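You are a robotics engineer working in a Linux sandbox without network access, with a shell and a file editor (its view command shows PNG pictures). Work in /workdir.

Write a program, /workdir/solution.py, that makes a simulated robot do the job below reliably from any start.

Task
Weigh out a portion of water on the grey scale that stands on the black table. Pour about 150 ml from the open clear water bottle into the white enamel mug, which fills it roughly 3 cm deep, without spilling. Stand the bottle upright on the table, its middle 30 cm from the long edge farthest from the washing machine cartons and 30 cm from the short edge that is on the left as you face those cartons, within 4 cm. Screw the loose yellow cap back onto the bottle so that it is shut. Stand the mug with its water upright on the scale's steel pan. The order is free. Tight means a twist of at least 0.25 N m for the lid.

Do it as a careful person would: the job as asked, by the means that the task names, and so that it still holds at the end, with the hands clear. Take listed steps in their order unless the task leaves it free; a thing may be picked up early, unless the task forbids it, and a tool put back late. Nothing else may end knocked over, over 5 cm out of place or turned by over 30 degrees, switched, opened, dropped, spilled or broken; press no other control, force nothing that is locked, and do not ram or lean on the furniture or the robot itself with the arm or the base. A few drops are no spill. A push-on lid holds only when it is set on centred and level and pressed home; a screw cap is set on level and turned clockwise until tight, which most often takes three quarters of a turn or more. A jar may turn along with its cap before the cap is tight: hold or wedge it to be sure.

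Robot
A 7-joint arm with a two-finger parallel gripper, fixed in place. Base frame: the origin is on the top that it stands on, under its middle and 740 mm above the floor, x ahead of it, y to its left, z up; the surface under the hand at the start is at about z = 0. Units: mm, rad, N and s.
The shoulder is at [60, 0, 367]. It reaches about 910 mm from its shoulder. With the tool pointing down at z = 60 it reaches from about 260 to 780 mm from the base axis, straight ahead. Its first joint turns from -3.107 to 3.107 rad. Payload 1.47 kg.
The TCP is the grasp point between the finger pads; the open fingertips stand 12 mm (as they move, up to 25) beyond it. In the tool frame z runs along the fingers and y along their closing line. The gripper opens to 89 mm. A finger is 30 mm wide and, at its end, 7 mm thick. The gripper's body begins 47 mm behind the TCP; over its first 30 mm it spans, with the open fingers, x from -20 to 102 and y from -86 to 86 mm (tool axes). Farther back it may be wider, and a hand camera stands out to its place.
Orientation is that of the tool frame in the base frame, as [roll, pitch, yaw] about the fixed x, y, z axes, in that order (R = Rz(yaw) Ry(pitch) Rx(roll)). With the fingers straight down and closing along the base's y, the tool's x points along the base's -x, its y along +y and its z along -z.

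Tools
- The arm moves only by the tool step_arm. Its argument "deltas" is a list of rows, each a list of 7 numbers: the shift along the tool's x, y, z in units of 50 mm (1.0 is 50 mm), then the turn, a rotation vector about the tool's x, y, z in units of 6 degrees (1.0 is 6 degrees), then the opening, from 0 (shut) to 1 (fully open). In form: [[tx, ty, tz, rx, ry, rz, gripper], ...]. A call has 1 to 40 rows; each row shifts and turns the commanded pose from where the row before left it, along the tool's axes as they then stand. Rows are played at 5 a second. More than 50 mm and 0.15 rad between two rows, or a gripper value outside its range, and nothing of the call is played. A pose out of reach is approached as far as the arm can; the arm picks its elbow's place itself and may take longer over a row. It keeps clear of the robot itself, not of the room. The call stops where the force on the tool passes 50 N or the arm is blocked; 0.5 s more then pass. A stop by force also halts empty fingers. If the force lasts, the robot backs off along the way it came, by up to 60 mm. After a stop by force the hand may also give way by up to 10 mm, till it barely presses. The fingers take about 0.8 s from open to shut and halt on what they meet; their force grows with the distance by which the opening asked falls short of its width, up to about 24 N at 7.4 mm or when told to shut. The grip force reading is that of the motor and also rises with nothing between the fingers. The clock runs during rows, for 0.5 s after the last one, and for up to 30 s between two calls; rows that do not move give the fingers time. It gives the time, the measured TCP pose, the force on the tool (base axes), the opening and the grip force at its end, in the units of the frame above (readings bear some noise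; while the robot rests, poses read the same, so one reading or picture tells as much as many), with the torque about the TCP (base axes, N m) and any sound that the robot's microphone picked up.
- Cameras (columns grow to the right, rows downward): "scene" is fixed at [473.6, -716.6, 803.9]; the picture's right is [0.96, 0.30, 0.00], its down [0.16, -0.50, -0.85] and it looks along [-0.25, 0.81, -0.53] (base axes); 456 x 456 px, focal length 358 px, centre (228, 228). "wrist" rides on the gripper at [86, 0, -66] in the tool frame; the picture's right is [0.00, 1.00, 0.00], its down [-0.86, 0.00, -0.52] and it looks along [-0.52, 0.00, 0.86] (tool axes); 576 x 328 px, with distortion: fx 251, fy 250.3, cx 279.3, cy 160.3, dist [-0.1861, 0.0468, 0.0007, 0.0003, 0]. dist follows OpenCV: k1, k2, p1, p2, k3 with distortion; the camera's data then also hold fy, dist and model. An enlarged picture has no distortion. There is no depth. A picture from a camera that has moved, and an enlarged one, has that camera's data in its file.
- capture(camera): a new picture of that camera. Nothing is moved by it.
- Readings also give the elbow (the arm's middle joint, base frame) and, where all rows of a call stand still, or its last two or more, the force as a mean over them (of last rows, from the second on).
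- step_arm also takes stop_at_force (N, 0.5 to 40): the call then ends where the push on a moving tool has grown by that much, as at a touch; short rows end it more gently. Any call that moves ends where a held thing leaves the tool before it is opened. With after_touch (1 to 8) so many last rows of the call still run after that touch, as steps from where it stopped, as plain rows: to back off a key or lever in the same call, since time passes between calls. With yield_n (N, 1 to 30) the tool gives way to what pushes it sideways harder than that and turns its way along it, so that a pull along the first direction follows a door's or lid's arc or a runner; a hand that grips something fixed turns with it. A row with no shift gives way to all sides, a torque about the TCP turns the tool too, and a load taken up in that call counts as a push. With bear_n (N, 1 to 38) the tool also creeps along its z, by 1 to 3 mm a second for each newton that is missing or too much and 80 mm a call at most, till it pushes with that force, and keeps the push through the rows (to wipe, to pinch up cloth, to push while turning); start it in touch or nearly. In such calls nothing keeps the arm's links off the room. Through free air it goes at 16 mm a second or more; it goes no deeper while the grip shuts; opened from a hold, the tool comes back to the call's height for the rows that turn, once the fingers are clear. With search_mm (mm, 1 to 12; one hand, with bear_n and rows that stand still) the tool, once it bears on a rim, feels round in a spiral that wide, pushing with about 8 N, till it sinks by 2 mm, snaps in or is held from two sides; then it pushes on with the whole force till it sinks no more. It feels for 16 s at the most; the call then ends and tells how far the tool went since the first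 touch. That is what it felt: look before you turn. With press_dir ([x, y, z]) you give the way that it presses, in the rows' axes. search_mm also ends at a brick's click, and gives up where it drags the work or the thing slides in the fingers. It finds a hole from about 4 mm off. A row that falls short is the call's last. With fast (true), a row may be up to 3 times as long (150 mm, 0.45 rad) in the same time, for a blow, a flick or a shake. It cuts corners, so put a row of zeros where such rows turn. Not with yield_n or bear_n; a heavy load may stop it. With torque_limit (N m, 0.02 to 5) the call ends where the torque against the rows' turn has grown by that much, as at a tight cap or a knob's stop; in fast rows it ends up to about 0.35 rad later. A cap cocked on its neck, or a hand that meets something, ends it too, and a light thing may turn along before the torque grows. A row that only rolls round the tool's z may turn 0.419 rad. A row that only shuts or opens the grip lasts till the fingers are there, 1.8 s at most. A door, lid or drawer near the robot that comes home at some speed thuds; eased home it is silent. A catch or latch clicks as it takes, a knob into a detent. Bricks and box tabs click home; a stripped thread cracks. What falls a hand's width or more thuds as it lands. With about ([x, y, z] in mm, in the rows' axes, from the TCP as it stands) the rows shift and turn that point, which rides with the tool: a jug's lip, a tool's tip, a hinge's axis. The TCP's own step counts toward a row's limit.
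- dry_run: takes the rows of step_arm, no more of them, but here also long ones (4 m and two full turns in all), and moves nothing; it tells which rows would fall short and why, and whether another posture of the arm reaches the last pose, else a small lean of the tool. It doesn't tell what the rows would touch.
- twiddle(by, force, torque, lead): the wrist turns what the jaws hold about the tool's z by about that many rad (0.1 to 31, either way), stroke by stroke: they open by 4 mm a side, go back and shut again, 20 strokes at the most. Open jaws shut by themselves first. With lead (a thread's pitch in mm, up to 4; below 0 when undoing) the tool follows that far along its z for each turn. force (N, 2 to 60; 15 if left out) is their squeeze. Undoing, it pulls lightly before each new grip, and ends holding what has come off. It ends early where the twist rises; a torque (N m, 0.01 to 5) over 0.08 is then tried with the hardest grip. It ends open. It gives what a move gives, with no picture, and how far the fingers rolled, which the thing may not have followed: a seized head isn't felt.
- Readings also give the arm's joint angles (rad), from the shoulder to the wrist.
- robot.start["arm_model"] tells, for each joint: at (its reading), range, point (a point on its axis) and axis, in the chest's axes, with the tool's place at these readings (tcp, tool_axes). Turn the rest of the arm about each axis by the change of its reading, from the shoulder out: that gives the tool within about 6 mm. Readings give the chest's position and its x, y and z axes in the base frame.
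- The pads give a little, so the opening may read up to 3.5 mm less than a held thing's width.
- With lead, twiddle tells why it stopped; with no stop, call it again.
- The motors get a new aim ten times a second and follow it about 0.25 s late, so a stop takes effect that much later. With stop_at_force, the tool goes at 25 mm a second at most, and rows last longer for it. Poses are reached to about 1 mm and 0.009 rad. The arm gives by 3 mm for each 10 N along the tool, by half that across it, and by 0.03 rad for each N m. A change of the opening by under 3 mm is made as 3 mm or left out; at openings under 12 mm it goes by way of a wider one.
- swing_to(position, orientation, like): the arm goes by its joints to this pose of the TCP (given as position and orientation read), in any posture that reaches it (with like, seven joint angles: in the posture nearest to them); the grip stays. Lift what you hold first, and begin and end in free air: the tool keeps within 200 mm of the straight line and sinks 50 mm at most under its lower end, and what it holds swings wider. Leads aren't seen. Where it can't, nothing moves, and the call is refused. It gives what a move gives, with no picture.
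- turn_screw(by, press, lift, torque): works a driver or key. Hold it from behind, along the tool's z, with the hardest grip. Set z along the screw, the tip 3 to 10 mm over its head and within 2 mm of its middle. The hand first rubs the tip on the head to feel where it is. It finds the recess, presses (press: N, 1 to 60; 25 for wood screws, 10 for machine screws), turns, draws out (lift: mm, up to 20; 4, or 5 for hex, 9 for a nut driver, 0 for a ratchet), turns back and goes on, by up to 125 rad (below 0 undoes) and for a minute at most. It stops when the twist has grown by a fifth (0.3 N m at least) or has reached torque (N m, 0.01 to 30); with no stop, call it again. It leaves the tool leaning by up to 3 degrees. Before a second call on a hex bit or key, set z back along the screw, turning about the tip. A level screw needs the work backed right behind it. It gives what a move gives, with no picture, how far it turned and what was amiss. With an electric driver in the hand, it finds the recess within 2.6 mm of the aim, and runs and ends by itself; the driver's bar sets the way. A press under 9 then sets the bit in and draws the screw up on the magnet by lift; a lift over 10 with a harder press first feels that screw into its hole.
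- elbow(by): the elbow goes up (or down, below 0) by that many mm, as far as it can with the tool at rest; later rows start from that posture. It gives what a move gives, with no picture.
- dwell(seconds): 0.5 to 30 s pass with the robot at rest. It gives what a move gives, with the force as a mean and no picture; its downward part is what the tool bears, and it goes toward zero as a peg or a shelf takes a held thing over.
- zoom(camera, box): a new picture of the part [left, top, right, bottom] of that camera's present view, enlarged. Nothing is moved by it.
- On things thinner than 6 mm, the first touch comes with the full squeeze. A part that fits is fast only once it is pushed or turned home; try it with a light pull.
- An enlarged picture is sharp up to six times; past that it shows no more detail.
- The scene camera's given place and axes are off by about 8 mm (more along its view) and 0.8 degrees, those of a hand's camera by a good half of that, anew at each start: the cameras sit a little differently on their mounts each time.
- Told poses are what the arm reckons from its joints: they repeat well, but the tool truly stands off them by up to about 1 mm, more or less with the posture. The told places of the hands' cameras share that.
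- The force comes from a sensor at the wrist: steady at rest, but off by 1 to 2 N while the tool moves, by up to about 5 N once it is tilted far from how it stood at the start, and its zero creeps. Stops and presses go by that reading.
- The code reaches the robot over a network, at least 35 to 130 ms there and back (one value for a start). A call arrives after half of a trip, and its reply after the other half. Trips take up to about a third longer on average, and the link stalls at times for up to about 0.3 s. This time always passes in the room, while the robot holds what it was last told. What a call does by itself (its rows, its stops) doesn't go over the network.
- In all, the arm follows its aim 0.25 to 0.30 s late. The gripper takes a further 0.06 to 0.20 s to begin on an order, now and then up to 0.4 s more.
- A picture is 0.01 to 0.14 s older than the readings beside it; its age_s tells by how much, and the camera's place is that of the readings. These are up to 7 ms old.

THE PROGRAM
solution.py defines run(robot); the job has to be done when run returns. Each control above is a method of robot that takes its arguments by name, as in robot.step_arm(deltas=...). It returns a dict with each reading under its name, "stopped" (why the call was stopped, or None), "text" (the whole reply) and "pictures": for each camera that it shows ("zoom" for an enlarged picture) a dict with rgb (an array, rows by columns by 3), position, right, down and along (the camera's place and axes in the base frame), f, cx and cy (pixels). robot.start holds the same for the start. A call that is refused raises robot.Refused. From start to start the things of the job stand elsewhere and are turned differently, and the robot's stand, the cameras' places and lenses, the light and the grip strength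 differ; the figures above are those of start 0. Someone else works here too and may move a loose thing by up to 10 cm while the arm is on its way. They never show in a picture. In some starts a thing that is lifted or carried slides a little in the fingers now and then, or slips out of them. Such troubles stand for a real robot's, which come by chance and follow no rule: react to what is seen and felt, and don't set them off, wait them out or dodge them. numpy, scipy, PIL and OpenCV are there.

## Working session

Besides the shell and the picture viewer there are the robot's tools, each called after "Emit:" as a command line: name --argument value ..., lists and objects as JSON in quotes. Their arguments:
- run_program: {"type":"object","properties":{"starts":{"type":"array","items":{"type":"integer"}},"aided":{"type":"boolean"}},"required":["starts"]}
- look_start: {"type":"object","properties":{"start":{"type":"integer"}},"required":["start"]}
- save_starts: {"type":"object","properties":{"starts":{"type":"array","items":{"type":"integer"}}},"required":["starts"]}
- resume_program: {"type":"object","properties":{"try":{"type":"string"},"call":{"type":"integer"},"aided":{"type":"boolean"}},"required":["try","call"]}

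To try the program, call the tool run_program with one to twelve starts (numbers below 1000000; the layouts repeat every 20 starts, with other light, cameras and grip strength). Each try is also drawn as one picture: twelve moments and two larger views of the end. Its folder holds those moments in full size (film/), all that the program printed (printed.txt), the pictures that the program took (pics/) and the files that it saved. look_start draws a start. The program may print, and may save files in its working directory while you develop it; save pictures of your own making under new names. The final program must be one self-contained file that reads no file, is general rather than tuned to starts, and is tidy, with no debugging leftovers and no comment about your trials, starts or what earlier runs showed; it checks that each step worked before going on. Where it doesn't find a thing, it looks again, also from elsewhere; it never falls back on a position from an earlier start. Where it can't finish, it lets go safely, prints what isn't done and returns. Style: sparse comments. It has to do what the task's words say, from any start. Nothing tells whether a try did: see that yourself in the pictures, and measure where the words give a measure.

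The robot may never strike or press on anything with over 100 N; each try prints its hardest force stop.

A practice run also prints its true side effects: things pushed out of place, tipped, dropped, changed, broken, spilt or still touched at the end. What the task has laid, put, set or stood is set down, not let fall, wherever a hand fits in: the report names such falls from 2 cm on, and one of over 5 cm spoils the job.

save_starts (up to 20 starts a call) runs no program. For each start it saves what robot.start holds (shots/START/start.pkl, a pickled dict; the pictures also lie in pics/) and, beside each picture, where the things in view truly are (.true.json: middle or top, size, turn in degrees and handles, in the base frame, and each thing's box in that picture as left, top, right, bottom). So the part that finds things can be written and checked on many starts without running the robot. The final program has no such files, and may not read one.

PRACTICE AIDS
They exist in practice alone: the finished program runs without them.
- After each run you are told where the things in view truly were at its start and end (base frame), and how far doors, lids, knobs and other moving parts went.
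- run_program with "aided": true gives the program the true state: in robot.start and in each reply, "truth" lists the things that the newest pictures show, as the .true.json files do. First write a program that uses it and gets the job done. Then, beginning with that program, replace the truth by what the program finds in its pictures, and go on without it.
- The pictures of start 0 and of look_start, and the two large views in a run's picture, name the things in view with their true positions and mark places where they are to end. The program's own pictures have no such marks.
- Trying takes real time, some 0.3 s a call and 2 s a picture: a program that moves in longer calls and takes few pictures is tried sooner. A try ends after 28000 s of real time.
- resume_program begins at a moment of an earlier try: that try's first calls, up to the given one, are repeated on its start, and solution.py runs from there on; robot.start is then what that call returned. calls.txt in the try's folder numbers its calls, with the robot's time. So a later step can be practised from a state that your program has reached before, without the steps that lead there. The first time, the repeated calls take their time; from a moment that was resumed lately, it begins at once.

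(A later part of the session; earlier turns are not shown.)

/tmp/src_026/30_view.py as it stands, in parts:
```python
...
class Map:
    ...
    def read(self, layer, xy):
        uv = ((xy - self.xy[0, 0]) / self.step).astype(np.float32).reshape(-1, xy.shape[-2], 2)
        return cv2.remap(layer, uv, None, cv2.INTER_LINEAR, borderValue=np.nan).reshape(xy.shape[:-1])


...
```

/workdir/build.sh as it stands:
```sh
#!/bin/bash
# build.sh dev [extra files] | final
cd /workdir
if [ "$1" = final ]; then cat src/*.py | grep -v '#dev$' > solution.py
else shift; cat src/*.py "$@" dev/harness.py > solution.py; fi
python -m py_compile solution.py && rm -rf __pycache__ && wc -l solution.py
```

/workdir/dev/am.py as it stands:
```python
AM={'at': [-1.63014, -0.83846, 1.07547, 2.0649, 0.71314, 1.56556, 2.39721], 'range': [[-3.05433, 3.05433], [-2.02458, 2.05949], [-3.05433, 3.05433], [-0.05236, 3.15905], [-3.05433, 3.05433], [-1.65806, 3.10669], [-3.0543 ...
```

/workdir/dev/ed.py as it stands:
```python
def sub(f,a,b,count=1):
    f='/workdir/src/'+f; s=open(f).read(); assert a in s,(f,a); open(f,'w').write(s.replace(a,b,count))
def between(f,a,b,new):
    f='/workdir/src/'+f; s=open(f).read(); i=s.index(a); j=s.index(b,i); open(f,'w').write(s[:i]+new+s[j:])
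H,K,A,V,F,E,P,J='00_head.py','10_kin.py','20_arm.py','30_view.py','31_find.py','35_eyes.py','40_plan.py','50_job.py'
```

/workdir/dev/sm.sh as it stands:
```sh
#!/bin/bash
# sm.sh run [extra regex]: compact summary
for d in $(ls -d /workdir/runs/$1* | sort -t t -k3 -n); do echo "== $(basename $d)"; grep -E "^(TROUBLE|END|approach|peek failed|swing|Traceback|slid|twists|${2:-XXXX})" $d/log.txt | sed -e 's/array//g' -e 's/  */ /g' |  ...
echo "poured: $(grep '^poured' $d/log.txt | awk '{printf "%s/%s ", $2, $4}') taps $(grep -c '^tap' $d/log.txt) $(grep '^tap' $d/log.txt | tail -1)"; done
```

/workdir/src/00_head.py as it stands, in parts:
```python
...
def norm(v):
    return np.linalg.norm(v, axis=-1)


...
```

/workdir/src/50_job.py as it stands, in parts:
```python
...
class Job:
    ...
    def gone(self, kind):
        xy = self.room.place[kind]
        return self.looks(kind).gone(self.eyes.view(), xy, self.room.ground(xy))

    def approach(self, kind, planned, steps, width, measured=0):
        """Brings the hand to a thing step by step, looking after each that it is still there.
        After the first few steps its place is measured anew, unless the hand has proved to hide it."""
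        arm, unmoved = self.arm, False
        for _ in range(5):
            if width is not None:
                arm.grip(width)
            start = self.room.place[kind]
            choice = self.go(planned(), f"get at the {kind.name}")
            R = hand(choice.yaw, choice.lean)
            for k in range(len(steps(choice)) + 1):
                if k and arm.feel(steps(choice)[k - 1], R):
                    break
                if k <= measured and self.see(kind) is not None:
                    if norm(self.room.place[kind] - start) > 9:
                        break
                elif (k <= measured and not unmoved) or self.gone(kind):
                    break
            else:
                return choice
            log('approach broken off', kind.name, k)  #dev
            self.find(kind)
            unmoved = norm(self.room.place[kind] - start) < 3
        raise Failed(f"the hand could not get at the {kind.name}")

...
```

```bash
cd /workdir && W=130 N=7 dev/sm.sh 044 'hollow' | grep -v "^swing refused" | cut -c1-140; grep -vE "^(  mount|  press)" runs/044_start57/log.txt | sed -e 's/array//g' -e 's/  */ /g' | cut -c1-130 | awk '/STEP standing the mug/{f=1} f' | head -22
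```

```text
== 044_start46
slid 5.0
twists [ 4 3 3 3 3 4 4 4 4 5 4 3 3 4 1 10 17 23 31 33] True
END 490 [] []
poured: 0/140 106/235 147/270 145/285  taps 1 tap [ 0.3  1.  -6.6]
== 044_start50
twists [ 0 1 0 4 5 4 4 4 4 4 4 4 5 4 4 16 22 30 32 34] True
END 561 [] []
poured: 0/140 107/230 148/300  taps 5 tap [-0.4  0.2 -6.6]
== 044_start51
twists [ 3 3 3 3 3 3 3 2 2 4 3 3 8 20 26 30 35 37 34] True
END 481 [] []
poured: 0/140 113/250 150/290  taps 1 tap [-0.  -0.3 -6.2]
== 044_start52
slid 16.0
slid 22.5
slid 29.5
slid 5.5
slid 11.0
twists [ 0 0 3 3 2 -1 2 2 2 1 2 2 3 13 18 27 30 37 32 34] True
END 611 [] []
poured: 0/140 110/230 148/260 148/285  taps 1 tap [ 0.  -0.6 -6.5]
== 044_start53
slid 4.5
twists [ 4 3 4 4 4 4 4 4 4 0 4 4 6 19 27 31 36 41] True
END 502 [] []
poured: 0/140 114/230 142/280  taps 1 tap [ 0.2  0.3 -6.5]
== 044_start54
slid 7.5
twists [ 4 4 5 4 4 4 4 4 5 5 4 5 5 6 20 28 32 35 35] True
END 455 [] []
poured: 0/140 105/250 151/280  taps 1 tap [ 0.  -0.4 -6.5]
== 044_start55
slid 5.0
twists [ 3 5 4 3 5 5 4 4 4 4 4 4 11 19 24 31 35 31] True
END 537 [] []
poured: 0/140 110/235 145/275 147/290  taps 1 tap [ 0.5 -0.1 -6.6]
== 044_start56
twists [ 4 4 0 4 5 4 3 5 4 4 4 5 5 12 18 24 32 34 38] True
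END 488 [] []
poured: 0/140 110/245 150/290  taps 1 tap [-0.  -0.4 -6. ]
== 044_start57
approach broken off mug 3
approach broken off mug 3
approach broken off mug 3
approach broken off mug 3
approach broken off mug 3
TROUBLE the hand could not get at the mug 220 [449.5 248.5 265.1] 44.1
approach broken off mug 3
poured:  taps 0 
== 044_start58
slid 5.0
peek failed 0
slid 5.5
peek failed 0
slid 4.0
peek failed 0
twists [ 4 5 4 5 5 3 6 4 4 4 5 5 4 11 17 25 30 40 37 37] True
poured: 0/140 109/235 142/270 151/295  taps 1 tap [ 0.1 -0.2 -6.6]
== 044_start59
approach broken off mug 2
twists [ 2 3 3 2 1 3 3 3 3 2 -1 3 3 2 5 20 26 33 34 35] True
END 465 [] []
poured: 0/140 105/245 148/280  taps 1 tap [ 0.   0.1 -6.2]
== 044_start60
twists [ 0 3 5 0 5 4 5 4 5 4 5 5 4 7 20 27 35 34 34] True
END 489 [] []
poured: 0/140 103/235 152/295  taps 1 tap [-0.3 -0.1 -5.8]
STEP standing the mug on the scale 115
locate mug [382. 247.] 0.44 [380.47 248.87 79. ] (40.78, 1.0, 90)
handle 39.00000000000001
locate mug [381.5 248.1] 0.4 [382.8 248.56 79. ] (40.87, 0.74, 90)
handle 39.00000000000001
 there mug 46 6.4024134 0.31005764
 there mug 44 6.0260983 0.053061485
approach broken off mug 3
locate mug [381.7 248.1] 0.38 [381.95 249.3 79. ] (41.31, 0.92, 90)
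handle 39.00000000000001
locate mug [381.8 248.3] 0.45 [381.17 248.36 79. ] (41.03, 1.0, 90)
handle 39.00000000000001
locate mug [381.7 248.3] 0.38 [382.22 247.87 79. ] (40.59, 0.73, 90)
handle 39.00000000000001
 there mug 45 6.263834 0.16871166
 there mug 43 6.0089865 -0.008550167
approach broken off mug 3
locate mug [381.6 248.3] 0.34 [382.43 248.93 79. ] (41.18, 0.89, 90)
handle 39.00000000000001
locate mug [381.8 248.5] 0.45 [381.14 248.51 79. ] (41.03, 1.0, 90)
handle 39.00000000000001
locate mug [381.7 248.5] 0.33 [381.78 248.6 79. ] (40.44, 0.77, 90)
```

```bash
cd /workdir && cat dev/mk.py; grep -n "capture\|zoom" runs/044_start57/calls.txt | awk -F'[ :]+' '{printf "%s@%s ", $2,$3}' | cut -c1-100; head -3 runs/044_start57/calls.txt; ls runs/044_start57/pics/*.png | sed 's/.*\///' | sort -n | sed -n 30,50p | tr '\n' ' '; grep -h "^  there mug" runs/0{30,34,43,44}_*/log.txt | awk '{print $5}' | sort -g | awk '{printf "%.2f ", $1}' | cut -c1-900
```

```text
import sys, cv2, numpy as np, glob
# mk.py run cols width numbers-or-files...  -> /tmp/m.png
run,cols,W=sys.argv[1],int(sys.argv[2]),int(sys.argv[3])
d=glob.glob(f'/workdir/runs/{run}*')[0]
ims=[]
for a in sys.argv[4:]:
    f=glob.glob(f'{d}/pics/{int(a):03d}_*.png')[0] if a.isdigit() else glob.glob(f'{d}/{a}')[0]
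    m=cv2.imread(f); m=cv2.resize(m,(W,int(m.shape[0]*W/m.shape[1])),interpolation=cv2.INTER_AREA)
    cv2.putText(m,a[-12:],(3,12),0,0.4,(0,255,255)); ims.append(m)
H=max(i.shape[0] for i in ims)
ims=[cv2.copyMakeBorder(i,0,H-i.shape[0]+2,0,2,cv2.BORDER_CONSTANT) for i in ims]
while len(ims)%cols: ims.append(np.zeros_like(ims[0]))
cv2.imwrite('/tmp/m.png',np.vstack([np.hstack(ims[r:r+cols]) for r in range(0,len(ims),cols)]))
7@10.4 12@17.0 16@21.1 19@24.5 22@27.1 25@29.6 28@32.3 31@34.9 34@37.6 37@40.3 40@42.9 43@45.6 46@48
1 1.8 s step_arm
2 3.6 s swing_to
3 5.4 s swing_to
108_wrist.png 109_zoom.png 119_wrist.png 120_zoom.png 122_wrist.png 123_zoom.png 126_wrist.png 128_wrist.png 133_wrist.png 134_zoom.png 138_wrist.png 139_zoom.png 141_wrist.png 142_zoom.png 145_wrist.png 147_wrist.png 153_wrist.png 154_zoom.png 159_wrist.png 160_zoom.png 162_wrist.png -0.88 -0.54 -0.43 -0.35 -0.27 -0.10 -0.10 -0.07 -0.06 -0.05 -0.05 -0.04 -0.03 -0.03 -0.03 -0.03 -0.02 -0.01 -0.01 -0.01 -0.01 -0.00 0.00 0.00 0.00 0.00 0.00 0.01 0.01 0.01 0.01 0.01 0.01 0.01 0.02 0.02 0.02 0.02 0.03 0.03 0.03 0.03 0.05 0.05 0.05 0.06 0.06 0.06 0.17 0.18 0.18 0.19 0.19 0.20 0.20 0.20 0.20 0.21 0.21 0.22 0.22 0.22 0.22 0.22 0.22 0.22 0.23 0.24 0.24 0.24 0.24 0.24 0.24 0.24 0.25 0.25 0.25 0.25 0.25 0.25 0.26 0.27 0.27 0.29 0.29 0.29 0.29 0.30 0.31 0.31 0.32 0.34 0.34 0.34 0.35 0.37 0.38 0.38 0.39 0.39 0.39 0.40 0.41 0.42 0.42 0.42 0.42 0.42 0.42 0.42 0.42 0.43 0.43 0.44 0.45 0.45 0.45 0.45 0.45 0.46 0.47 0.47 0.47 0.47 0.49 0.49 0.49 0.49 0.50 0.51 0.52 0.52 0.52 0.53 0.53 0.54 0.55 0.55 0.55 0.57 0.57 0.57 0.58 0.59 0.59 0.62 0.64 0.65 0.66 0.66 0.66 0.74 0.77 
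```

```bash
cd /workdir && python dev/mk.py 044_start57 2 576 122 126 128 147; for d in runs/0{30,34,43,44}_*; do echo -n "$(basename $d | sed s/_start/:/)="; grep -h "^  there mug" $d/log.txt | head -4 | awk '{printf "%.2f,", $5}'; echo -n " "; done
```

```text
030:10=0.54,0.50,-0.43,-0.88, 030:11=0.77,0.66,0.45,-0.10, 030:12=0.38,0.25,-0.05,0.00, 030:7=0.58,0.37,-0.05,-0.27, 030:8=0.42,0.29,0.49,-0.35, 030:9=0.52,0.25, 034:0=0.40,0.39, 034:13=0.03,0.59,0.53, 034:14=0.53,0.47, 034:15=0.01,0.52,0.42,0.45, 034:17=0.55,0.42, 034:18=0.55,0.66, 034:19=-0.00,0.46,0.35, 034:36=0.55,0.41, 043:42=0.57,0.42, 043:45=0.49,0.45, 043:46=0.39,0.23, 043:47=0.42,0.39, 043:48=0.47,0.43, 043:49=0.43,0.22, 043:63=0.64,0.44, 043:64=0.49,0.21, 044:46=0.38,0.25, 044:50=0.42,0.19, 044:51=0.62,0.57, 044:52=0.52,0.45, 044:53=0.49,0.51, 044:54=0.47,0.34, 044:55=0.66,0.57, 044:56=0.59,0.45, 044:57=0.31,0.05,0.17,-0.01, 044:58=0.42,0.32, 044:59=0.01,0.74,0.65, 044:60=0.47,0.42, 
```

View /tmp/m.png

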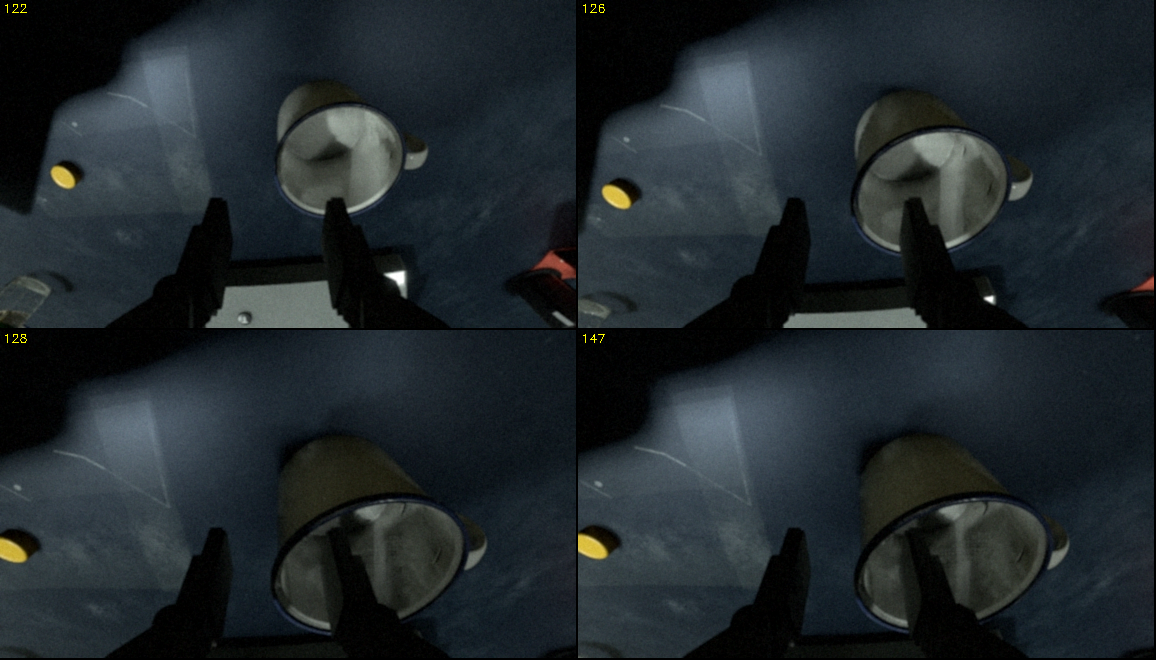

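```bash
cd /workdir && cat > /tmp/e.py <<'EOF'
exec(open('/workdir/dev/ed.py').read())
sub(J,'''        After the first few steps its place is measured anew, unless the hand has proved to hide it."""
        arm, unmoved = self.arm, False
        for _ in range(5):''','''        After the first few steps its place is measured anew, unless the hand has proved to hide or shade it."""
        arm, false_alarms = self.arm, 0
        for _ in range(6):''')
sub(J,'elif (k <= measured and not unmoved) or self.gone(kind):','elif (k <= measured and not false_alarms) or (false_alarms < 2 and self.gone(kind)):')
sub(J,'unmoved = norm(self.room.place[kind] - start) < 3','false_alarms += norm(self.room.place[kind] - start) < 3')
EOF
python /tmp/e.py; ./build.sh dev
```

```text
2124 solution.py
```

Emit:
run_program --starts '[57,61,62,65,66,67,68,69,70,71,72,73]'

```text
start 57: the program ran to its end; ended at 680 s after 546 calls; force stops 0; side effects: none; picture: runs/045_start57/film.png
truly, at the start (base frame, mm): water bottle middle [194.0, -295.0, 107.0], turned -24.0 degrees; enamel mug middle [395.0, 258.0, 40.0], turned 39.0 degrees; shop scale pan top [625.0, -60.0, 105.0], turned -135.0 degrees
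truly, at the end (base frame, mm): water bottle middle [351.0, -213.0, 107.0], turned -42.0 degrees; enamel mug middle [623.0, -43.0, 145.0], turned -5.0 degrees; shop scale pan top [625.0, -60.0, 105.0], turned -135.0 degrees; shop scale middle [611.0, -45.0, 210.0], turned -135.0 degrees
truly, parts that move: shop scale tare button slides from 0 (shut) to 2 (open) mm: -0 at the start, -0 to -0 on the way, -0 at the end; eighth clear tape length turns from 0 (shut) to 140 (open) degrees: 0 at the start, 0 to 0 on the way, 0 at the end; seventh clear tape length turns from 0 (shut) to 140 (open) degrees: 0 at the start, 0 to 0 on the way, 0 at the end; clear tape end turns from 0 (shut) to 140 (open) degrees: 0 at the start, 0 to 0 on the way, 0 at the end; sixth clear tape length turns from 0 (shut) to 140 (open) degrees: 0 at the start, 0 to 0 on the way, 0 at the end

start 61: the program ran to its end; ended at 511 s after 384 calls; force stops 0; side effects: none; picture: runs/045_start61/film.png
truly, at the start (base frame, mm): water bottle middle [659.0, 149.0, 107.0], turned -25.0 degrees; enamel mug middle [299.0, 123.0, 40.0], turned 64.0 degrees; shop scale pan top [200.0, 445.0, 105.0], turned 0.0 degrees; shop scale middle [200.0, 425.0, 210.0], turned 0.0 degrees; shop scale tare button middle [260.0, 281.0, 64.0], slid to -0.0 (shut 0.0, open 2.0)
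truly, at the end (base frame, mm): water bottle middle [503.0, 396.0, 107.0], turned -5.0 degrees; enamel mug middle [203.0, 440.0, 145.0], turned 108.0 degrees; shop scale pan top [200.0, 445.0, 105.0], turned 0.0 degrees; shop scale middle [200.0, 425.0, 210.0], turned 0.0 degrees; shop scale tare button middle [260.0, 281.0, 64.0], slid to -0.0 (shut 0.0, open 2.0); lid middle [503.0, 396.0, 210.0], turned -105.0 degrees
truly, parts that move: shop scale tare button slides from 0 (shut) to 2 (open) mm: -0 at the start, -0 to -0 on the way, -0 at the end

start 62: the program ran to its end; ended at 594 s after 427 calls; force stops 0; side effects: none; picture: runs/045_start62/film.png
truly, at the start (base frame, mm): water bottle middle [405.0, -42.0, 107.0], turned 59.0 degrees; enamel mug middle [515.0, -382.0, 40.0], turned -9.0 degrees; shop scale pan top [192.0, -450.0, 105.0], turned 90.0 degrees
truly, at the end (base frame, mm): water bottle middle [173.0, -169.0, 107.0], turned 12.0 degrees; enamel mug middle [217.0, -459.0, 145.0], turned -85.0 degrees; shop scale pan top [192.0, -450.0, 105.0], turned 90.0 degrees; shop scale middle [212.0, -450.0, 210.0], turned 90.0 degrees; shop scale tare button middle [355.0, -390.0, 64.0], slid to -0.0 (shut 0.0, open 2.0); lid middle [173.0, -169.0, 210.0], turned 97.0 degrees
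truly, parts that move: shop scale tare button slides from 0 (shut) to 2 (open) mm: -0 at the start, -0 to -0 on the way, -0 at the end

start 65: the program ran to its end; ended at 688 s after 503 calls; force stops 0; side effects: none; picture: runs/045_start65/film.png
truly, at the start (base frame, mm): water bottle middle [383.0, 57.0, 107.0], turned -128.0 degrees; enamel mug middle [497.0, -164.0, 40.0], turned -162.0 degrees; shop scale pan top [230.0, -406.0, 105.0], turned 135.0 degrees
truly, at the end (base frame, mm): water bottle middle [5.0, -212.0, 107.0], turned 140.0 degrees; enamel mug middle [248.0, -406.0, 145.0], turned -71.0 degrees; shop scale pan top [230.0, -406.0, 105.0], turned 135.0 degrees; shop scale middle [244.0, -392.0, 210.0], turned 135.0 degrees; shop scale tare button middle [303.0, -248.0, 64.0], slid to -0.0 (shut 0.0, open 2.0)
truly, parts that move: shop scale tare button slides from 0 (shut) to 2 (open) mm: -0 at the start, -0 to -0 on the way, -0 at the end; orange gun hub spring slides from 0 (shut) to 4 (open) mm: -0 at the start, -0 to -0 on the way, -0 at the end
Not as asked: the mug holds 180 ml.

start 66: the program ran to its end; ended at 504 s after 376 calls; force stops 0; side effects: none; picture: runs/045_start66/film.png
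truly, at the start (base frame, mm): water bottle middle [610.0, 278.0, 107.0], turned 174.0 degrees; enamel mug middle [550.0, 171.0, 40.0], turned -12.0 degrees; packing table top [250.0, 245.0, 0.0], turned 180.0 degrees; shop scale pan top [250.0, 447.0, 105.0], turned 0.0 degrees; shop scale middle [250.0, 427.0, 210.0], turned 0.0 degrees; shop scale tare button middle [310.0, 283.0, 64.0], slid to -0.0 (shut 0.0, open 2.0)
truly, at the end (base frame, mm): water bottle middle [550.0, 354.0, 107.0], turned -180.0 degrees; enamel mug middle [262.0, 437.0, 145.0], turned 62.0 degrees; packing table top [250.0, 245.0, 0.0], turned 180.0 degrees; shop scale pan top [250.0, 447.0, 105.0], turned 0.0 degrees; shop scale middle [250.0, 427.0, 210.0], turned 0.0 degrees; shop scale tare button middle [310.0, 283.0, 64.0], slid to -0.0 (shut 0.0, open 2.0); lid middle [550.0, 354.0, 210.0], turned -50.0 degrees
truly, parts that move: shop scale tare button slides from 0 (shut) to 2 (open) mm: -0 at the start, -0 to -0 on the way, -0 at the end

start 67: the program ran to its end; ended at 503 s after 366 calls; force stops 0; side effects: none; picture: runs/045_start67/film.png
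truly, at the start (base frame, mm): water bottle middle [537.0, 149.0, 107.0], turned -43.0 degrees; enamel mug middle [598.0, 276.0, 40.0], turned -32.0 degrees; shop scale pan top [458.0, -178.0, 105.0], turned 135.0 degrees
truly, at the end (base frame, mm): water bottle middle [214.0, 5.0, 107.0], turned -91.0 degrees; enamel mug middle [481.0, -169.0, 145.0], turned -31.0 degrees; shop scale pan top [458.0, -178.0, 105.0], turned 135.0 degrees; shop scale middle [472.0, -164.0, 210.0], turned 135.0 degrees
truly, parts that move: shop scale tare button slides from 0 (shut) to 2 (open) mm: -0 at the start, -0 to -0 on the way, -0 at the end

start 68: the program ran to its end; ended at 563 s after 429 calls; force stops 0; side effects: none; picture: runs/045_start68/film.png
truly, at the start (base frame, mm): water bottle middle [411.0, 758.0, 107.0], turned 104.0 degrees; enamel mug middle [485.0, 379.0, 40.0], turned 15.0 degrees; shop scale pan top [192.0, 450.0, 105.0], turned 90.0 degrees; shop scale middle [212.0, 450.0, 210.0], turned 90.0 degrees
truly, at the end (base frame, mm): water bottle middle [155.0, 752.0, 107.0], turned 108.0 degrees; enamel mug middle [219.0, 459.0, 145.0], turned 61.0 degrees; shop scale pan top [192.0, 450.0, 105.0], turned 90.0 degrees; shop scale middle [212.0, 450.0, 210.0], turned 90.0 degrees; shop scale tare button middle [356.0, 510.0, 64.0], slid to -0.0 (shut 0.0, open 2.0); lid middle [155.0, 752.0, 210.0], turned -78.0 degrees
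truly, parts that move: shop scale tare button slides from 0 (shut) to 2 (open) mm: -0 at the start, -0 to -0 on the way, -0 at the end; orange gun hub spring slides from 0 (shut) to 4 (open) mm: -0 at the start, -0 to -0 on the way, -0 at the end; orange gun brake knob turns from 0 (shut) to 180 (open) degrees: 0 at the start, 0 to 0 on the way, 0 at the end; clear tape end turns from 0 (shut) to 140 (open) degrees: 0 at the start, 0 to 0 on the way, 0 at the end; eighth clear tape length turns from 0 (shut) to 140 (open) degrees: 0 at the start, 0 to 0 on the way, 0 at the end; seventh clear tape length turns from 0 (shut) to 140 (open) degrees: 0 at the start, 0 to 0 on the way, 0 at the end; sixth clear tape length turns from 0 (shut) to 140 (open) degrees: 0 at the start, 0 to 0 on the way, 0 at the end; orange gun hub turns from 0 (shut) to 360 (open) degrees: -0 at the start, -0 to -0 on the way, -0 at the end

start 69: the program ran to its end; ended at 605 s after 471 calls; force stops 0; side effects: none; picture: runs/045_start69/film.png
truly, at the start (base frame, mm): water bottle middle [258.0, 146.0, 107.0], turned 47.0 degrees; enamel mug middle [457.0, 51.0, 40.0], turned -173.0 degrees; shop scale pan top [450.0, -224.0, 105.0], turned -180.0 degrees
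truly, at the end (base frame, mm): water bottle middle [146.0, -245.0, 107.0], turned -82.0 degrees; enamel mug middle [457.0, -214.0, 145.0], turned -37.0 degrees; shop scale pan top [450.0, -224.0, 105.0], turned 180.0 degrees; shop scale middle [450.0, -204.0, 210.0], turned 180.0 degrees; shop scale tare button middle [390.0, -60.0, 64.0], slid to -0.0 (shut 0.0, open 2.0); lid middle [146.0, -245.0, 210.0], turned -105.0 degrees
truly, parts that move: shop scale tare button slides from 0 (shut) to 2 (open) mm: -0 at the start, -0 to -0 on the way, -0 at the end; clear tape end turns from 0 (shut) to 140 (open) degrees: 0 at the start, 0 to 0 on the way, 0 at the end; eighth clear tape length turns from 0 (shut) to 140 (open) degrees: 0 at the start, 0 to 0 on the way, 0 at the end; seventh clear tape length turns from 0 (shut) to 140 (open) degrees: 0 at the start, 0 to 0 on the way, 0 at the end; sixth clear tape length turns from 0 (shut) to 140 (open) degrees: 0 at the start, 0 to 0 on the way, 0 at the end; orange gun brake knob turns from 0 (shut) to 180 (open) degrees: 0 at the start, 0 to 0 on the way, 0 at the end; orange gun hub turns from 0 (shut) to 360 (open) degrees: -0 at the start, -0 to -0 on the way, -0 at the end; orange gun tape guide turns from 0 (shut) to 38 (open) degrees: -0.2 at the start, -0.2 to -0.2 on the way, -0.2 at the end

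start 70: the program ran to its end; ended at 564 s after 404 calls; force stops 0; side effects: none; picture: runs/045_start70/film.png
truly, at the start (base frame, mm): water bottle middle [605.0, 54.0, 107.0], turned 132.0 degrees; enamel mug middle [434.0, 261.0, 40.0], turned 112.0 degrees; packing table top [250.0, 295.0, 0.0], turned 180.0 degrees; shop scale pan top [250.0, 571.0, 105.0], turned 0.0 degrees; lid middle [490.0, 120.0, 7.0], turned 180.0 degrees
truly, at the end (base frame, mm): water bottle middle [548.0, 394.0, 107.0], turned 149.0 degrees; enamel mug middle [251.0, 562.0, 145.0], turned 84.0 degrees; packing table top [250.0, 295.0, 0.0], turned 180.0 degrees; shop scale pan top [250.0, 571.0, 105.0], turned 0.0 degrees; shop scale middle [250.0, 551.0, 210.0], turned 0.0 degrees; shop scale tare button middle [310.0, 407.0, 64.0], slid to -0.0 (shut 0.0, open 2.0); lid middle [548.0, 394.0, 210.0], turned 26.0 degrees
truly, parts that move: shop scale tare button slides from 0 (shut) to 2 (open) mm: -0 at the start, -0 to -0 on the way, -0 at the end; orange gun brake knob turns from 0 (shut) to 180 (open) degrees: 0 at the start, 0 to 0 on the way, 0 at the end

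start 71: the program ran to its end; ended at 467 s after 346 calls; force stops 0; side effects: none; picture: runs/045_start71/film.png
truly, at the start (base frame, mm): water bottle middle [530.0, 80.0, 107.0], turned -96.0 degrees; enamel mug middle [505.0, -48.0, 40.0], turned -62.0 degrees; shop scale pan top [200.0, 403.0, 105.0], turned 0.0 degrees
truly, at the end (base frame, mm): water bottle middle [501.0, 396.0, 107.0], turned -106.0 degrees; enamel mug middle [206.0, 396.0, 145.0], turned 57.0 degrees; shop scale pan top [200.0, 403.0, 105.0], turned 0.0 degrees; shop scale middle [200.0, 383.0, 210.0], turned 0.0 degrees; shop scale tare button middle [260.0, 239.0, 64.0], slid to -0.0 (shut 0.0, open 2.0); lid middle [501.0, 396.0, 210.0], turned -106.0 degrees
truly, parts that move: shop scale tare button slides from 0 (shut) to 2 (open) mm: -0 at the start, -0 to -0 on the way, -0 at the end; orange gun brake knob turns from 0 (shut) to 180 (open) degrees: 0 at the start, 0 to 0 on the way, 0 at the end; orange gun hub turns from 0 (shut) to 360 (open) degrees: -0 at the start, -0 to -0 on the way, -0 at the end

start 72: the program ran to its end; ended at 5506 s after 4066 calls; force stops 0; side effects: none; picture: runs/045_start72/film.png
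truly, at the start (base frame, mm): water bottle middle [731.0, 155.0, 107.0], turned -85.0 degrees; enamel mug middle [408.0, 275.0, 40.0], turned -11.0 degrees; packing table top [250.0, 295.0, 0.0], turned -180.0 degrees; shop scale pan top [250.0, 599.0, 98.0], turned 0.0 degrees; lid middle [490.0, 120.0, 7.0], turned -180.0 degrees
truly, at the end (base frame, mm): water bottle middle [558.0, 409.0, 107.0], turned 135.0 degrees; enamel mug middle [258.0, 586.0, 138.0], turned 62.0 degrees; packing table top [250.0, 295.0, 0.0], turned -180.0 degrees; shop scale pan top [250.0, 599.0, 98.0], turned 0.0 degrees; lid middle [558.0, 409.0, 210.0], turned 142.0 degrees; shop scale tare button middle [310.0, 434.0, 65.0], slid to -0.0 (shut 0.0, open 2.0); shop scale middle [250.0, 584.0, 204.0], turned 0.0 degrees
truly, parts that move: shop scale tare button slides from 0 (shut) to 2 (open) mm: -0 at the start, -0 to -0 on the way, -0 at the end
Not done: tightening the cap - because the cap is not tight

start 73: the program ran to its end; ended at 887 s after 759 calls; force stops 0; side effects: mug tipped; picture: runs/045_start73/film.png
truly, at the start (base frame, mm): water bottle middle [361.0, 289.0, 107.0], turned 33.0 degrees; enamel mug middle [658.0, 66.0, 40.0], turned 133.0 degrees; shop scale pan top [442.0, -194.0, 105.0], turned 135.0 degrees; lid middle [452.0, 156.0, 7.0], turned -45.0 degrees
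truly, at the end (base frame, mm): water bottle middle [361.0, 289.0, 107.0], turned 33.0 degrees; enamel mug middle [867.0, 10.0, 34.0], turned 50.0 degrees; shop scale pan top [442.0, -194.0, 105.0], turned 135.0 degrees; lid middle [452.0, 156.0, 7.0], turned -45.0 degrees; shop scale middle [456.0, -180.0, 210.0], turned 135.0 degrees
truly, parts that move: shop scale tare button slides from 0 (shut) to 2 (open) mm: -0 at the start, -0 to -0 on the way, -0 at the end; clear tape end turns from 0 (shut) to 140 (open) degrees: 0 at the start, 0 to 0 on the way, 0 at the end; eighth clear tape length turns from 0 (shut) to 140 (open) degrees: 0 at the start, 0 to 0 on the way, 0 at the end; seventh clear tape length turns from 0 (shut) to 140 (open) degrees: 0 at the start, 0 to 0 on the way, 0 at the end; sixth clear tape length turns from 0 (shut) to 140 (open) degrees: 0 at the start, 0 to 0 on the way, 0 at the end; orange gun brake knob turns from 0 (shut) to 180 (open) degrees: 0 at the start, 0 to 0 on the way, 0 at the end; orange gun hub spring slides from 0 (shut) to 4 (open) mm: -0 at the start, -0 to -0 on the way, -0 at the end; fifth clear tape length turns from 0 (shut) to 140 (open) degrees: -0 at the start, -0 to -0 on the way, -0 at the end
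Not done: standing the mug on the scale; reading the scale; pouring the portion; setting the cap on; screwing the cap on; tightening the cap; standing the bottle at its place - because the arm finds no posture to get at the lying mug
```

```bash
cd /workdir; for d in runs/045_*; do echo "$(basename $d): $(grep '^poured' $d/log.txt | awk 'NR>1{printf "%s/%s ", $2, $4-140}') taps $(grep -c '^tap' $d/log.txt) troubles $(grep -c ^TROUBLE $d/log.txt) $(grep ^twists $d/log.txt | tail -1 | sed 's/  */ /g' | rev | cut -c1-26 | rev)"; done; echo; grep -E "^(  pour|    run|poured|in hand|peek|STEP|slid)" runs/045_start65/log.txt | sed -e 's/  */ /g' | sed -n 3,48p; echo; grep ^twists runs/045_start72/log.txt | head -8 | sed 's/  */ /g'; grep -vE "^(  mount|  press|  there|locate|handle)" runs/045_start73/log.txt | sed -e 's/array//g' -e 's/  */ /g' | cut -c1-150 | awk '/STEP standing the mug/{f=1} f' | head -12
```

```text
045_start57: 109/90 142/140  taps 17 troubles 0 
045_start61: 108/95 149/150  taps 6 troubles 0 
045_start62: 107/70 102/100 151/145  taps 1 troubles 0 
045_start65: 111/130 151/180  taps 1 troubles 0 
045_start66: 105/105 145/135 146/145  taps 1 troubles 0 
045_start67: 110/110 149/145  taps 1 troubles 0 
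045_start68: 106/80 142/135 149/155  taps 3 troubles 0 
045_start69: 112/120 151/150  taps 2 troubles 0 
045_start70: 116/115 152/140  taps 1 troubles 0 
045_start71: 109/115 144/140  taps 1 troubles 0 
045_start72: 105/75 148/135 145/145  taps 1 troubles 7 
045_start73:  taps 0 troubles 7 

STEP reading the scale 188
poured 0 shown 140 tare None
STEP pouring the portion 193
in hand 0.0 0.5 1.99 60.0
in hand -3.0 0.5 1.97 59.5
in hand -3.5 1.5 2.05 59.5
 run [ 0. -2. -1.] -448
 pour 244 61.0 60.9 felt -2 expected 0 sum 0
 run [ 0. -3. -10.] -459
 pour 251 69.75 69.66 felt -15 expected 0 sum 0
 run [ 0. -2. -5.] -490
 pour 257 75.41 75.39 felt -8 expected 0 sum 0
 run [ 0. 4. 9. 8. 10.] -489
 pour 265 78.28 78.17 felt 15 expected 0 sum 15
 run [ 0. 10. 10. 12.] -467
 pour 273 80.49 80.29 felt 18 expected 39 sum 34
 run [ 0. 9. 16. 19. 19. 17.] -454
 pour 282 82.02 81.97 felt 26 expected 37 sum 60
 run [ 0. 5. 11. 15. 16. 14.] -420
 pour 292 83.3 83.33 felt 21 expected 30 sum 85
 run [0. 4. 5. 9. 8. 7.] -410
 pour 302 84.31 84.12 felt 11 expected 17 sum 99
 run [ 0. 3. 10.] -407
 pour 307 84.75 84.46 felt 15 expected 7 sum 111
in hand -4.0 1.0 2.06 59.5
peek failed 0
in hand -4.0 1.0 2.06 59.5
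in hand 3.0 -2.0 2.14 59.5
STEP reading the scale 332
poured 111 shown 270 tare 140
STEP pouring the portion 343
in hand 14.5 -7.0 1.72 60.4
slid 7.0
in hand 0.0 -6.0 1.94 60.4
in hand 0.0 -4.5 2.01 60.4
 run [ 0. -1. 1.] -373
 pour 397 61.0 60.83 felt 2 expected 0 sum 130
 run [0. 2. 4. 4.] -378
 pour 404 66.62 66.78 felt 6 expected 0 sum 130
 run [ 0. -3. -2.] -352
 pour 410 70.79 70.94 felt -3 expected 0 sum 130
 run [ 0. -3. -2.] -356
 pour 416 73.95 74.14 felt -3 expected 0 sum 130
 run [ 0. 0. -1.] -396
 pour 422 76.08 76.19 felt -2 expected 0 sum 130
 run [ 0. 0. -2.] -388

twists [2 2 2 2 2 1 2 1] True
twists [-1 -2 -1 -1 -1 0 0 0] True
twists [0 1 0 0 1 1 0 1] True
twists [0 1 0 0 1 1] True
twists [1 1 1 0 1 0 0] True
twists [1 1 1 1 1 1 1 1] True
twists [0 2 2 1 1 3 2] True
twists [1 2 2 2 1 2 2 3] True
STEP standing the mug on the scale 111
gripped mug 8.9 [0.07 0.48 1.93] [ 0.16 0.24 -0.01]
 stop: stopped in row 4: the held thing left the tool; the commanded pose is now the measured one [670.9 -1.7 225.2]
TROUBLE stopped in row 4: the held thing left the tool; the commanded pose is now the measured one 151 [670.9 -1.6 225.2] 0.0
guesses mug [([850.0, -4.0], 0.3), ([814.0, 26.0], 0.12), ([1107.0, -294.0], 0.12), ([1000.0, -310.0], 0.1), ([322.0, -158.0], 0.09), ([362.0, -106.0]
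lying [859.5 0.5 5.65] [0.86 0.24 0.57 0.75] 0.42396387 4.11117 0.64295554
lying [859.5 0.5 5.6] [0.73 0.18 0.42 0.64] 0.33895305 4.2146325 0.75971425
lying [859. 1.5 5.6] [0.52 0.12 0.38 0.34] 0.23201492 4.2403517 0.94252
TROUBLE the arm finds no posture to get at the lying mug 271 [714.6 -82.1 264.4] 88.8
guesses mug [([850.0, -4.0], 0.3), ([814.0, 26.0], 0.12), ([1107.0, -297.0], 0.12), ([364.0, 290.0], 0.12), ([322.0, -158.0], 0.09), ([468.0, -310.0],
lying [859.5 0.5 5.65] [0.88 0.28 0.57 0.73] 0.44778448 3.9510982 0.6703204
lying [859.5 0.5 5.6] [0.78 0.22 0.45 0.62] 0.3692706 4.167371 0.74538505bash: rev: command not found
bash: rev: command not found
bash: rev: command not found
bash: rev: command not found
bash: rev: command not found
bash: rev: command not found
bash: rev: command not found
bash: rev: command not found
bash: rev: command not found
bash: rev: command not found
bash: rev: command not found
bash: rev: command not found
bash: rev: command not found
bash: rev: command not found
bash: rev: command not found
bash: rev: command not found
bash: rev: command not found
bash: rev: command not found
bash: rev: command not found
bash: rev: command not found
bash: rev: command not found
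bash: rev: command not found
bash: rev: command not found
bash: rev: command not found
```

```bash
cd /workdir && grep -E "^(  pour|    run|poured|in hand|peek|STEP|slid)" runs/045_start65/log.txt | sed -e 's/  */ /g' | sed -n 49,72p | paste - - ; echo;  grep -vE "^(  mount|  there|locate|handle)" runs/045_start72/log.txt | sed -e 's/array//g' -e 's/  */ /g' | cut -c1-150 | awk '/STEP setting the cap/{f=1} f' | head -48
```

```text
 pour 427 77.82 78.11 felt -3 expected 0 sum 130	 run [0. 1. 3. 8. 6. 4.] -391
 pour 437 79.34 79.4 felt 6 expected 0 sum 130	 run [0. 1. 0.] -377
 pour 442 80.52 80.58 felt 0 expected 0 sum 130	 run [ 0. 1. -1.] -385
 pour 447 81.5 81.42 felt -2 expected 0 sum 130	 run [0. 4. 4. 3.] -391
 pour 454 82.37 82.38 felt 5 expected 0 sum 130	 run [ 0. 1. -2.] -390
 pour 459 83.19 83.26 felt -3 expected 0 sum 130	 run [0. 0. 0.] -398
 pour 464 84.0 84.02 felt 0 expected 0 sum 130	 run [ 0. -1. -1.] -403
 pour 469 84.82 84.86 felt -2 expected 0 sum 130	 run [0. 5. 5. 7.] -377
 pour 475 85.64 85.74 felt 11 expected 0 sum 141	 run [ 0. -1. -2.] -360
 pour 480 86.05 86.06 felt -3 expected 7 sum 141	 run [0. 2. 4. 3.] -350
 pour 487 86.46 86.49 felt 5 expected 0 sum 141	 run [0. 2. 5. 6. 7.] -336
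 pour 495 86.87 86.94 felt 11 expected 0 sum 151	in hand 0.0 -3.0 1.96 60.0

STEP setting the cap on 405
cap offset [-0.12 0. 27. ] [488.8 120.5 27. ] 0.0
gripped cap 31.6 [-0.2 0.33 -0.07] [-0.05 -0.03 -0.01]
 stop: stopped in row 17: the force on the tool changed by as much as was asked; the commanded pose now lies on the r [551.9 402. 230.5]
tap [ 0.2 0.2 -9.5]
stroke [552.3 402.2 229.1] [-0.22 -0.01 0.02] [ 0.6 -0.6 4. ] 31.2
 stop: stopped in row 12: the force on the tool changed by as much as was asked; the commanded pose now lies on the r [553. 403.7 241. ]
cap top [553. 403.8 241.1]
 press 3 [552.2 403.2 241. ] [-0.21 -0.11] 0.0 [ 0. -0.1 2. 20. -20. 10. ]
 press 5 [552.3 403. 240.9] [-0.09 0.06] 0.0 [-0.3 0.5 5.2 20. 0. 10. ]
 press 10 [552.3 403.1 240.8] [-0.03 0.06] 0.0 [ -0.4 -0.1 9.8 -30. 20. 10. ]
 press 18 [552. 403.1 240.6] [0.21 0.11] 0.0 [ 0.7 0.3 17. 10. -20. 10. ]
 press 25 [552. 403. 240.5] [0.09 0.11] 0.0 [ 0.7 0.6 23.7 30. -20. 10. ]
 press 32 [552.1 403.3 240.3] [ 0.21 -0. ] 0.0 [ -0.2 -0.4 32. -10. 10. 20. ]
 press 40 [552.3 403.4 240.2] [ 0.09 -0. ] 0.0 [ -0.8 -0.4 40.3 -50. 30. 10. ]
 stop: stopped in row 2: the arm was blocked; the commanded pose is now the measured one [552.6 403.3 240.7]
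 press 45 [552.6 403.4 240.6] [-0.3 0.16] 0.0 [ -0.6 -0.3 3.5 -20. 0. 20. ]
 press 7 [552.4 403.3 240.5] [-0.18 0.2 ] 0.0 [ -0.3 -0.2 5.8 -20. 20. 20. ]
 press 12 [552.2 403.3 240.3] [ 0.03 -0.06] 0.0 [ 0.2 0.9 10.7 40. -20. 10. ]
 press 19 [552.4 403.3 240.2] [0.05 0.11] 0.0 [ -0.5 -0. 18.6 -40. -20. 20. ]
 press 27 [552.6 403.6 240.1] [-0.32 0.05] 0.0 [ -0.4 -0.6 27. -60. 20. 50. ]
 press 35 [552.6 403.5 240.1] [-0.09 0.01] 0.0 [ -0.7 -0.2 34.1 -20. 30. 30. ]
 press 42 [552.6 403.8 240. ] [-0.15 -0.38] 0.0 [-0.3 -0.2 41.7 60. 10. 30. ]
 stop: stopped in row 2: the arm was blocked; the commanded pose is now the measured one [552.7 403.7 240.5]
 press 45 [552.8 403.8 240.6] [-0.31 0.09] 0.0 [ -0.4 -0.8 3.2 -20. -10. 20. ]
 press 6 [552.7 403.5 240.5] [-0.17 0.17] 0.0 [ -0.4 -0.4 5.8 -10. 0. 10. ]
 press 12 [552.4 403.6 240.4] [-0.02 0.01] 0.0 [ 0.5 0. 10.8 -20. -20. 20. ]
 press 19 [552.3 403.4 240.2] [ 0.28 -0.2 ] 0.0 [ 0.6 1. 17.2 20. 0. 20. ]
 press 25 [552.4 403.6 240.1] [ 0.2 -0.06] 0.0 [ 0. 0.1 25.8 -30. -10. 20. ]
 press 34 [552.6 403.9 240. ] [-0.17 -0.25] 0.0 [ -0.3 -0.6 33.8 10. -10. 30. ]
 press 42 [552.7 403.8 239.9] [-0.05 -0.1 ] 0.0 [ -0.7 -0.4 41.1 -50. 30. 20. ]
 stop: stopped in row 2: the arm was blocked; the commanded pose is now the measured one [552.9 403.6 240.4]
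 press 45 [553. 403.6 240.5] [-0.34 0.15] 0.0 [ -0.7 -0.1 3.3 -40. -10. 20. ]
 press 7 [552.9 403.5 240.4] [-0.25 0.24] 0.0 [ -0.5 -0.1 5.7 -20. -10. 20. ]
 press 11 [552.7 403.5 240.3] [ 0.08 -0.04] 0.0 [ -0. 0.6 11. 0. -10. 20. ]
 press 19 [552.8 403.7 240.1] [-0.15 -0.12] 0.0 [ 0. 0.3 18.7 10. -30. 20. ]
 press 27 [552.7 403.8 240. ] [ 0.14 -0.06] 0.0 [ -0.3 -0.4 25.7 -40. 30. 30. ]
 press 34 [552.9 403.8 239.9] [-0.34 0.03] 0.0 [ -0.6 -0.4 34. -30. 30. 30. ]
 press 42 [552.6 403.9 239.8] [ 0.14 -0.19] 0.0 [ 0. -0.2 41.5 10. 10. 30. ]
 stop: stopped in row 2: the arm was blocked; the commanded pose is now the measured one [553.1 403.7 240.3]
 press 45 [553.1 403.8 240.4] [-0.51 0.32] 0.0 [ -0.4 -0.7 3.5 -20. -10. 20. ]
 press 7 [553.1 403.9 240.3] [-0.42 -0.07] 0.0 [-0.2 -0.5 5.7 10. 10. 20. ]
 press 11 [552.8 403.5 240.2] [-0.11 0.21] 0.0 [ 0.5 0.7 11. 0. 0. 10. ]
 press 19 [552.8 403.7 240. ] [0.08 0.08] 0.0 [ 0. -0.2 18.9 -10. 50. 10. ]
 press 27 [552.9 403.6 239.9] [-0.02 0.15] 0.0 [ -0.1 0.4 25.7 -50. 0. 0. ]
 press 34 [553. 404. 239.8] [-0.03 -0.12] 0.0 [ -0.7 -0.5 34.1 -50. 30. 0. ]
 press 42 [553.1 403.9 239.7] [-0.36 0.02] 0.0 [ -0.4 0.3 41.5 -10. 0. 0. ]
 stop: stopped in row 2: the arm was blocked; the commanded pose is now the measured one [553.1 403.7 240.3]
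```

```bash
cd /workdir && ls runs/045_start72 | grep -v state_ | head -20 | tr '\n' ' '; grep -n "blocked" runs/045_start72/calls.txt | head -2 | cut -c1-300; grep -c blocked runs/0{30,34,43,44,45}_*/log.txt | grep -v ":0"; ls runs/045_start72/state_* | head -12 | tr '\n' ' '; cat dev/res.py; grep -B1 -A1 blocked runs/045_start72/log.txt | grep press | awk 'NR%2==1' | sed -e 's/  */ /g' | awk '{print $(NF-3)}' | sort -g | awk '{a[NR]=$1} END{print NR, a[1], a[int(NR/4)], a[int(NR/2)], a[NR]}'
```

```text
calls.txt film film.png keep_text_01.png keep_text_02.png keep_text_03.png keep_text_04.png log.txt pics printed.txt solution.py runs/044_start50/log.txt:3
runs/044_start52/log.txt:3
runs/044_start60/log.txt:2
runs/045_start70/log.txt:5
runs/045_start72/log.txt:320
runs/045_start72/state_00107.9.pkl runs/045_start72/state_00176.5.pkl runs/045_start72/state_00186.2.pkl runs/045_start72/state_00404.7.pkl runs/045_start72/state_00469.3.pkl runs/045_start72/state_01214.2.pkl runs/045_start72/state_01972.8.pkl runs/045_start72/state_02722.7.pkl runs/045_start72/state_03486.3.pkl runs/045_start72/state_04237.9.pkl runs/045_start72/state_04761.9.pkl # res.py run clock [extra files]: builds a solution that resumes from the last state saved up to that time
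import sys, glob, os
d=glob.glob(f'/workdir/runs/{sys.argv[1]}*')[0]; t=float(sys.argv[2])
f=[x for x in sorted(glob.glob(d+'/state_*.pkl')) if float(x[-11:-4])<=t+0.6][-1]; at=float(f[-11:-4])
call=[l.split() for l in open(d+'/calls.txt') if l[0].isdigit() and float(l.split()[1])<=at+0.05][-1]
open('/tmp/state.py','w').write('\nSTATE='+repr(open(f,'rb').read())+'\n')
os.system('/workdir/build.sh dev dev/am.py /tmp/state.py '+' '.join(sys.argv[3:])); print(os.path.basename(d),at,call)
320 -140. -50. -20. 100.
```

```bash
cd /workdir && for r in 044_start50 044_start52 044_start60 045_start70 045_start72; do echo "== $r"; grep -B1 blocked runs/$r/log.txt | grep press | head -${N:-12} | sed -e 's/  */ /g' -e 's/\[ /[/g' | awk -F'[][]' '{split($6,a," "); printf "%s ", a[3]}'; echo; done; sed -n '/^cap top/,$p' runs/045_start70/log.txt | sed -e 's/  */ /g' | cut -c1-100 | awk '/press/{split($0,b,"["); n=split(b[4],a," "); printf "%s ", a[n-3]; next} /blocked/{printf "B "; next}' | cut -c1-700; echo; sed -n '/^cap top/,$p' runs/045_start72/log.txt | head -130| sed -e 's/  */ /g' | cut -c1-100 | awk '/press/{split($0,b,"["); n=split(b[4],a," "); printf "%s ", a[n-3]; next} /blocked/{printf "B "; next}' | cut -c1-500; echo; awk '$2>430 && $2<475' runs/045_start72/calls.txt | head -40 | cut -c1-60 | tr '\n' ';'
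```

```text
== 044_start50
40.7 41.8 43.8 
== 044_start52
42. 43.9 45.1 
== 044_start60
40.6 43.6 
== 045_start70
44.2 42.3 42.6 44.6 43.6 
== 045_start72
40.3 41.7 41.1 41.5 41.5 41.5 41.7 41.2 40.7 40.6 40.8 41.5 
-30. 20. -10. -50. 60. -50. 10. 30. B -20. -10. 10. 20. -20. -20. 20. B -10. 0. -20. -10. 0. 10. 40. B 0. -10. 0. -10. -40. 20. 60. 70. 50. -20. B 0. -50. 20. 30. 10. 0. 0. -30. -60. -100. B 40. 50. 80. -10. 10. 10. 10. -90. -140. -100. 50. -130. -30. -20. 0. 

20. 20. -30. 10. 30. -10. -50. B -20. -20. 40. -40. -60. -20. 60. B -20. -10. -20. 20. -30. 10. -50. B -40. -20. 0. 10. -40. -30. 10. B -20. 10. 0. -10. -50. -50. -10. B -50. -20. -20. -10. -60. 0. -50. B -10. -20. 50. 30. -20. 30. -20. B 10. 20. 20. 30. -30. -10. 40. B 20. -10. 50. 10. -20. -10. 10. 0. 30. -20. -70. -70. B -30. -70. -60. 30. 30. 10. -50. B -60. -20. -30. -50. -10. -10. -90. B -50. -30. -50. -10. -30. 20. -100. B -80. -30. -30. -20. 0. -70. -30. B -60. -50. -40. -50. 10. -80. -4

312 430.1 s step_arm;313 431.3 s step_arm;314 432.4 s dwell;315 434.0 s step_arm;316 437.6 s step_arm;317 439.2 s swing_to;318 440.8 s swing_to;319 441.8 s dwell;320 441.9 s capture;321 442.1 s zoom;322 444.2 s step_arm;323 444.2 s capture;324 444.4 s zoom;325 446.3 s step_arm;326 446.4 s capture;327 447.2 s step_arm;328 448.3 s dwell;329 449.1 s step_arm;330 450.2 s dwell;331 451.0 s step_arm;332 452.1 s dwell;333 456.4 s step_arm;334 457.5 s dwell;335 460.7 s step_arm;336 462.4 s step_arm;337 463.4 s dwell;338 468.3 s step_arm;339 469.3 s step_arm;340 469.3 s capture;341 469.4 s zoom;342 470.3 s step_arm;343 471.4 s dwell;344 472.2 s step_arm;345 473.3 s dwell;346 474.1 s step_arm;
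```

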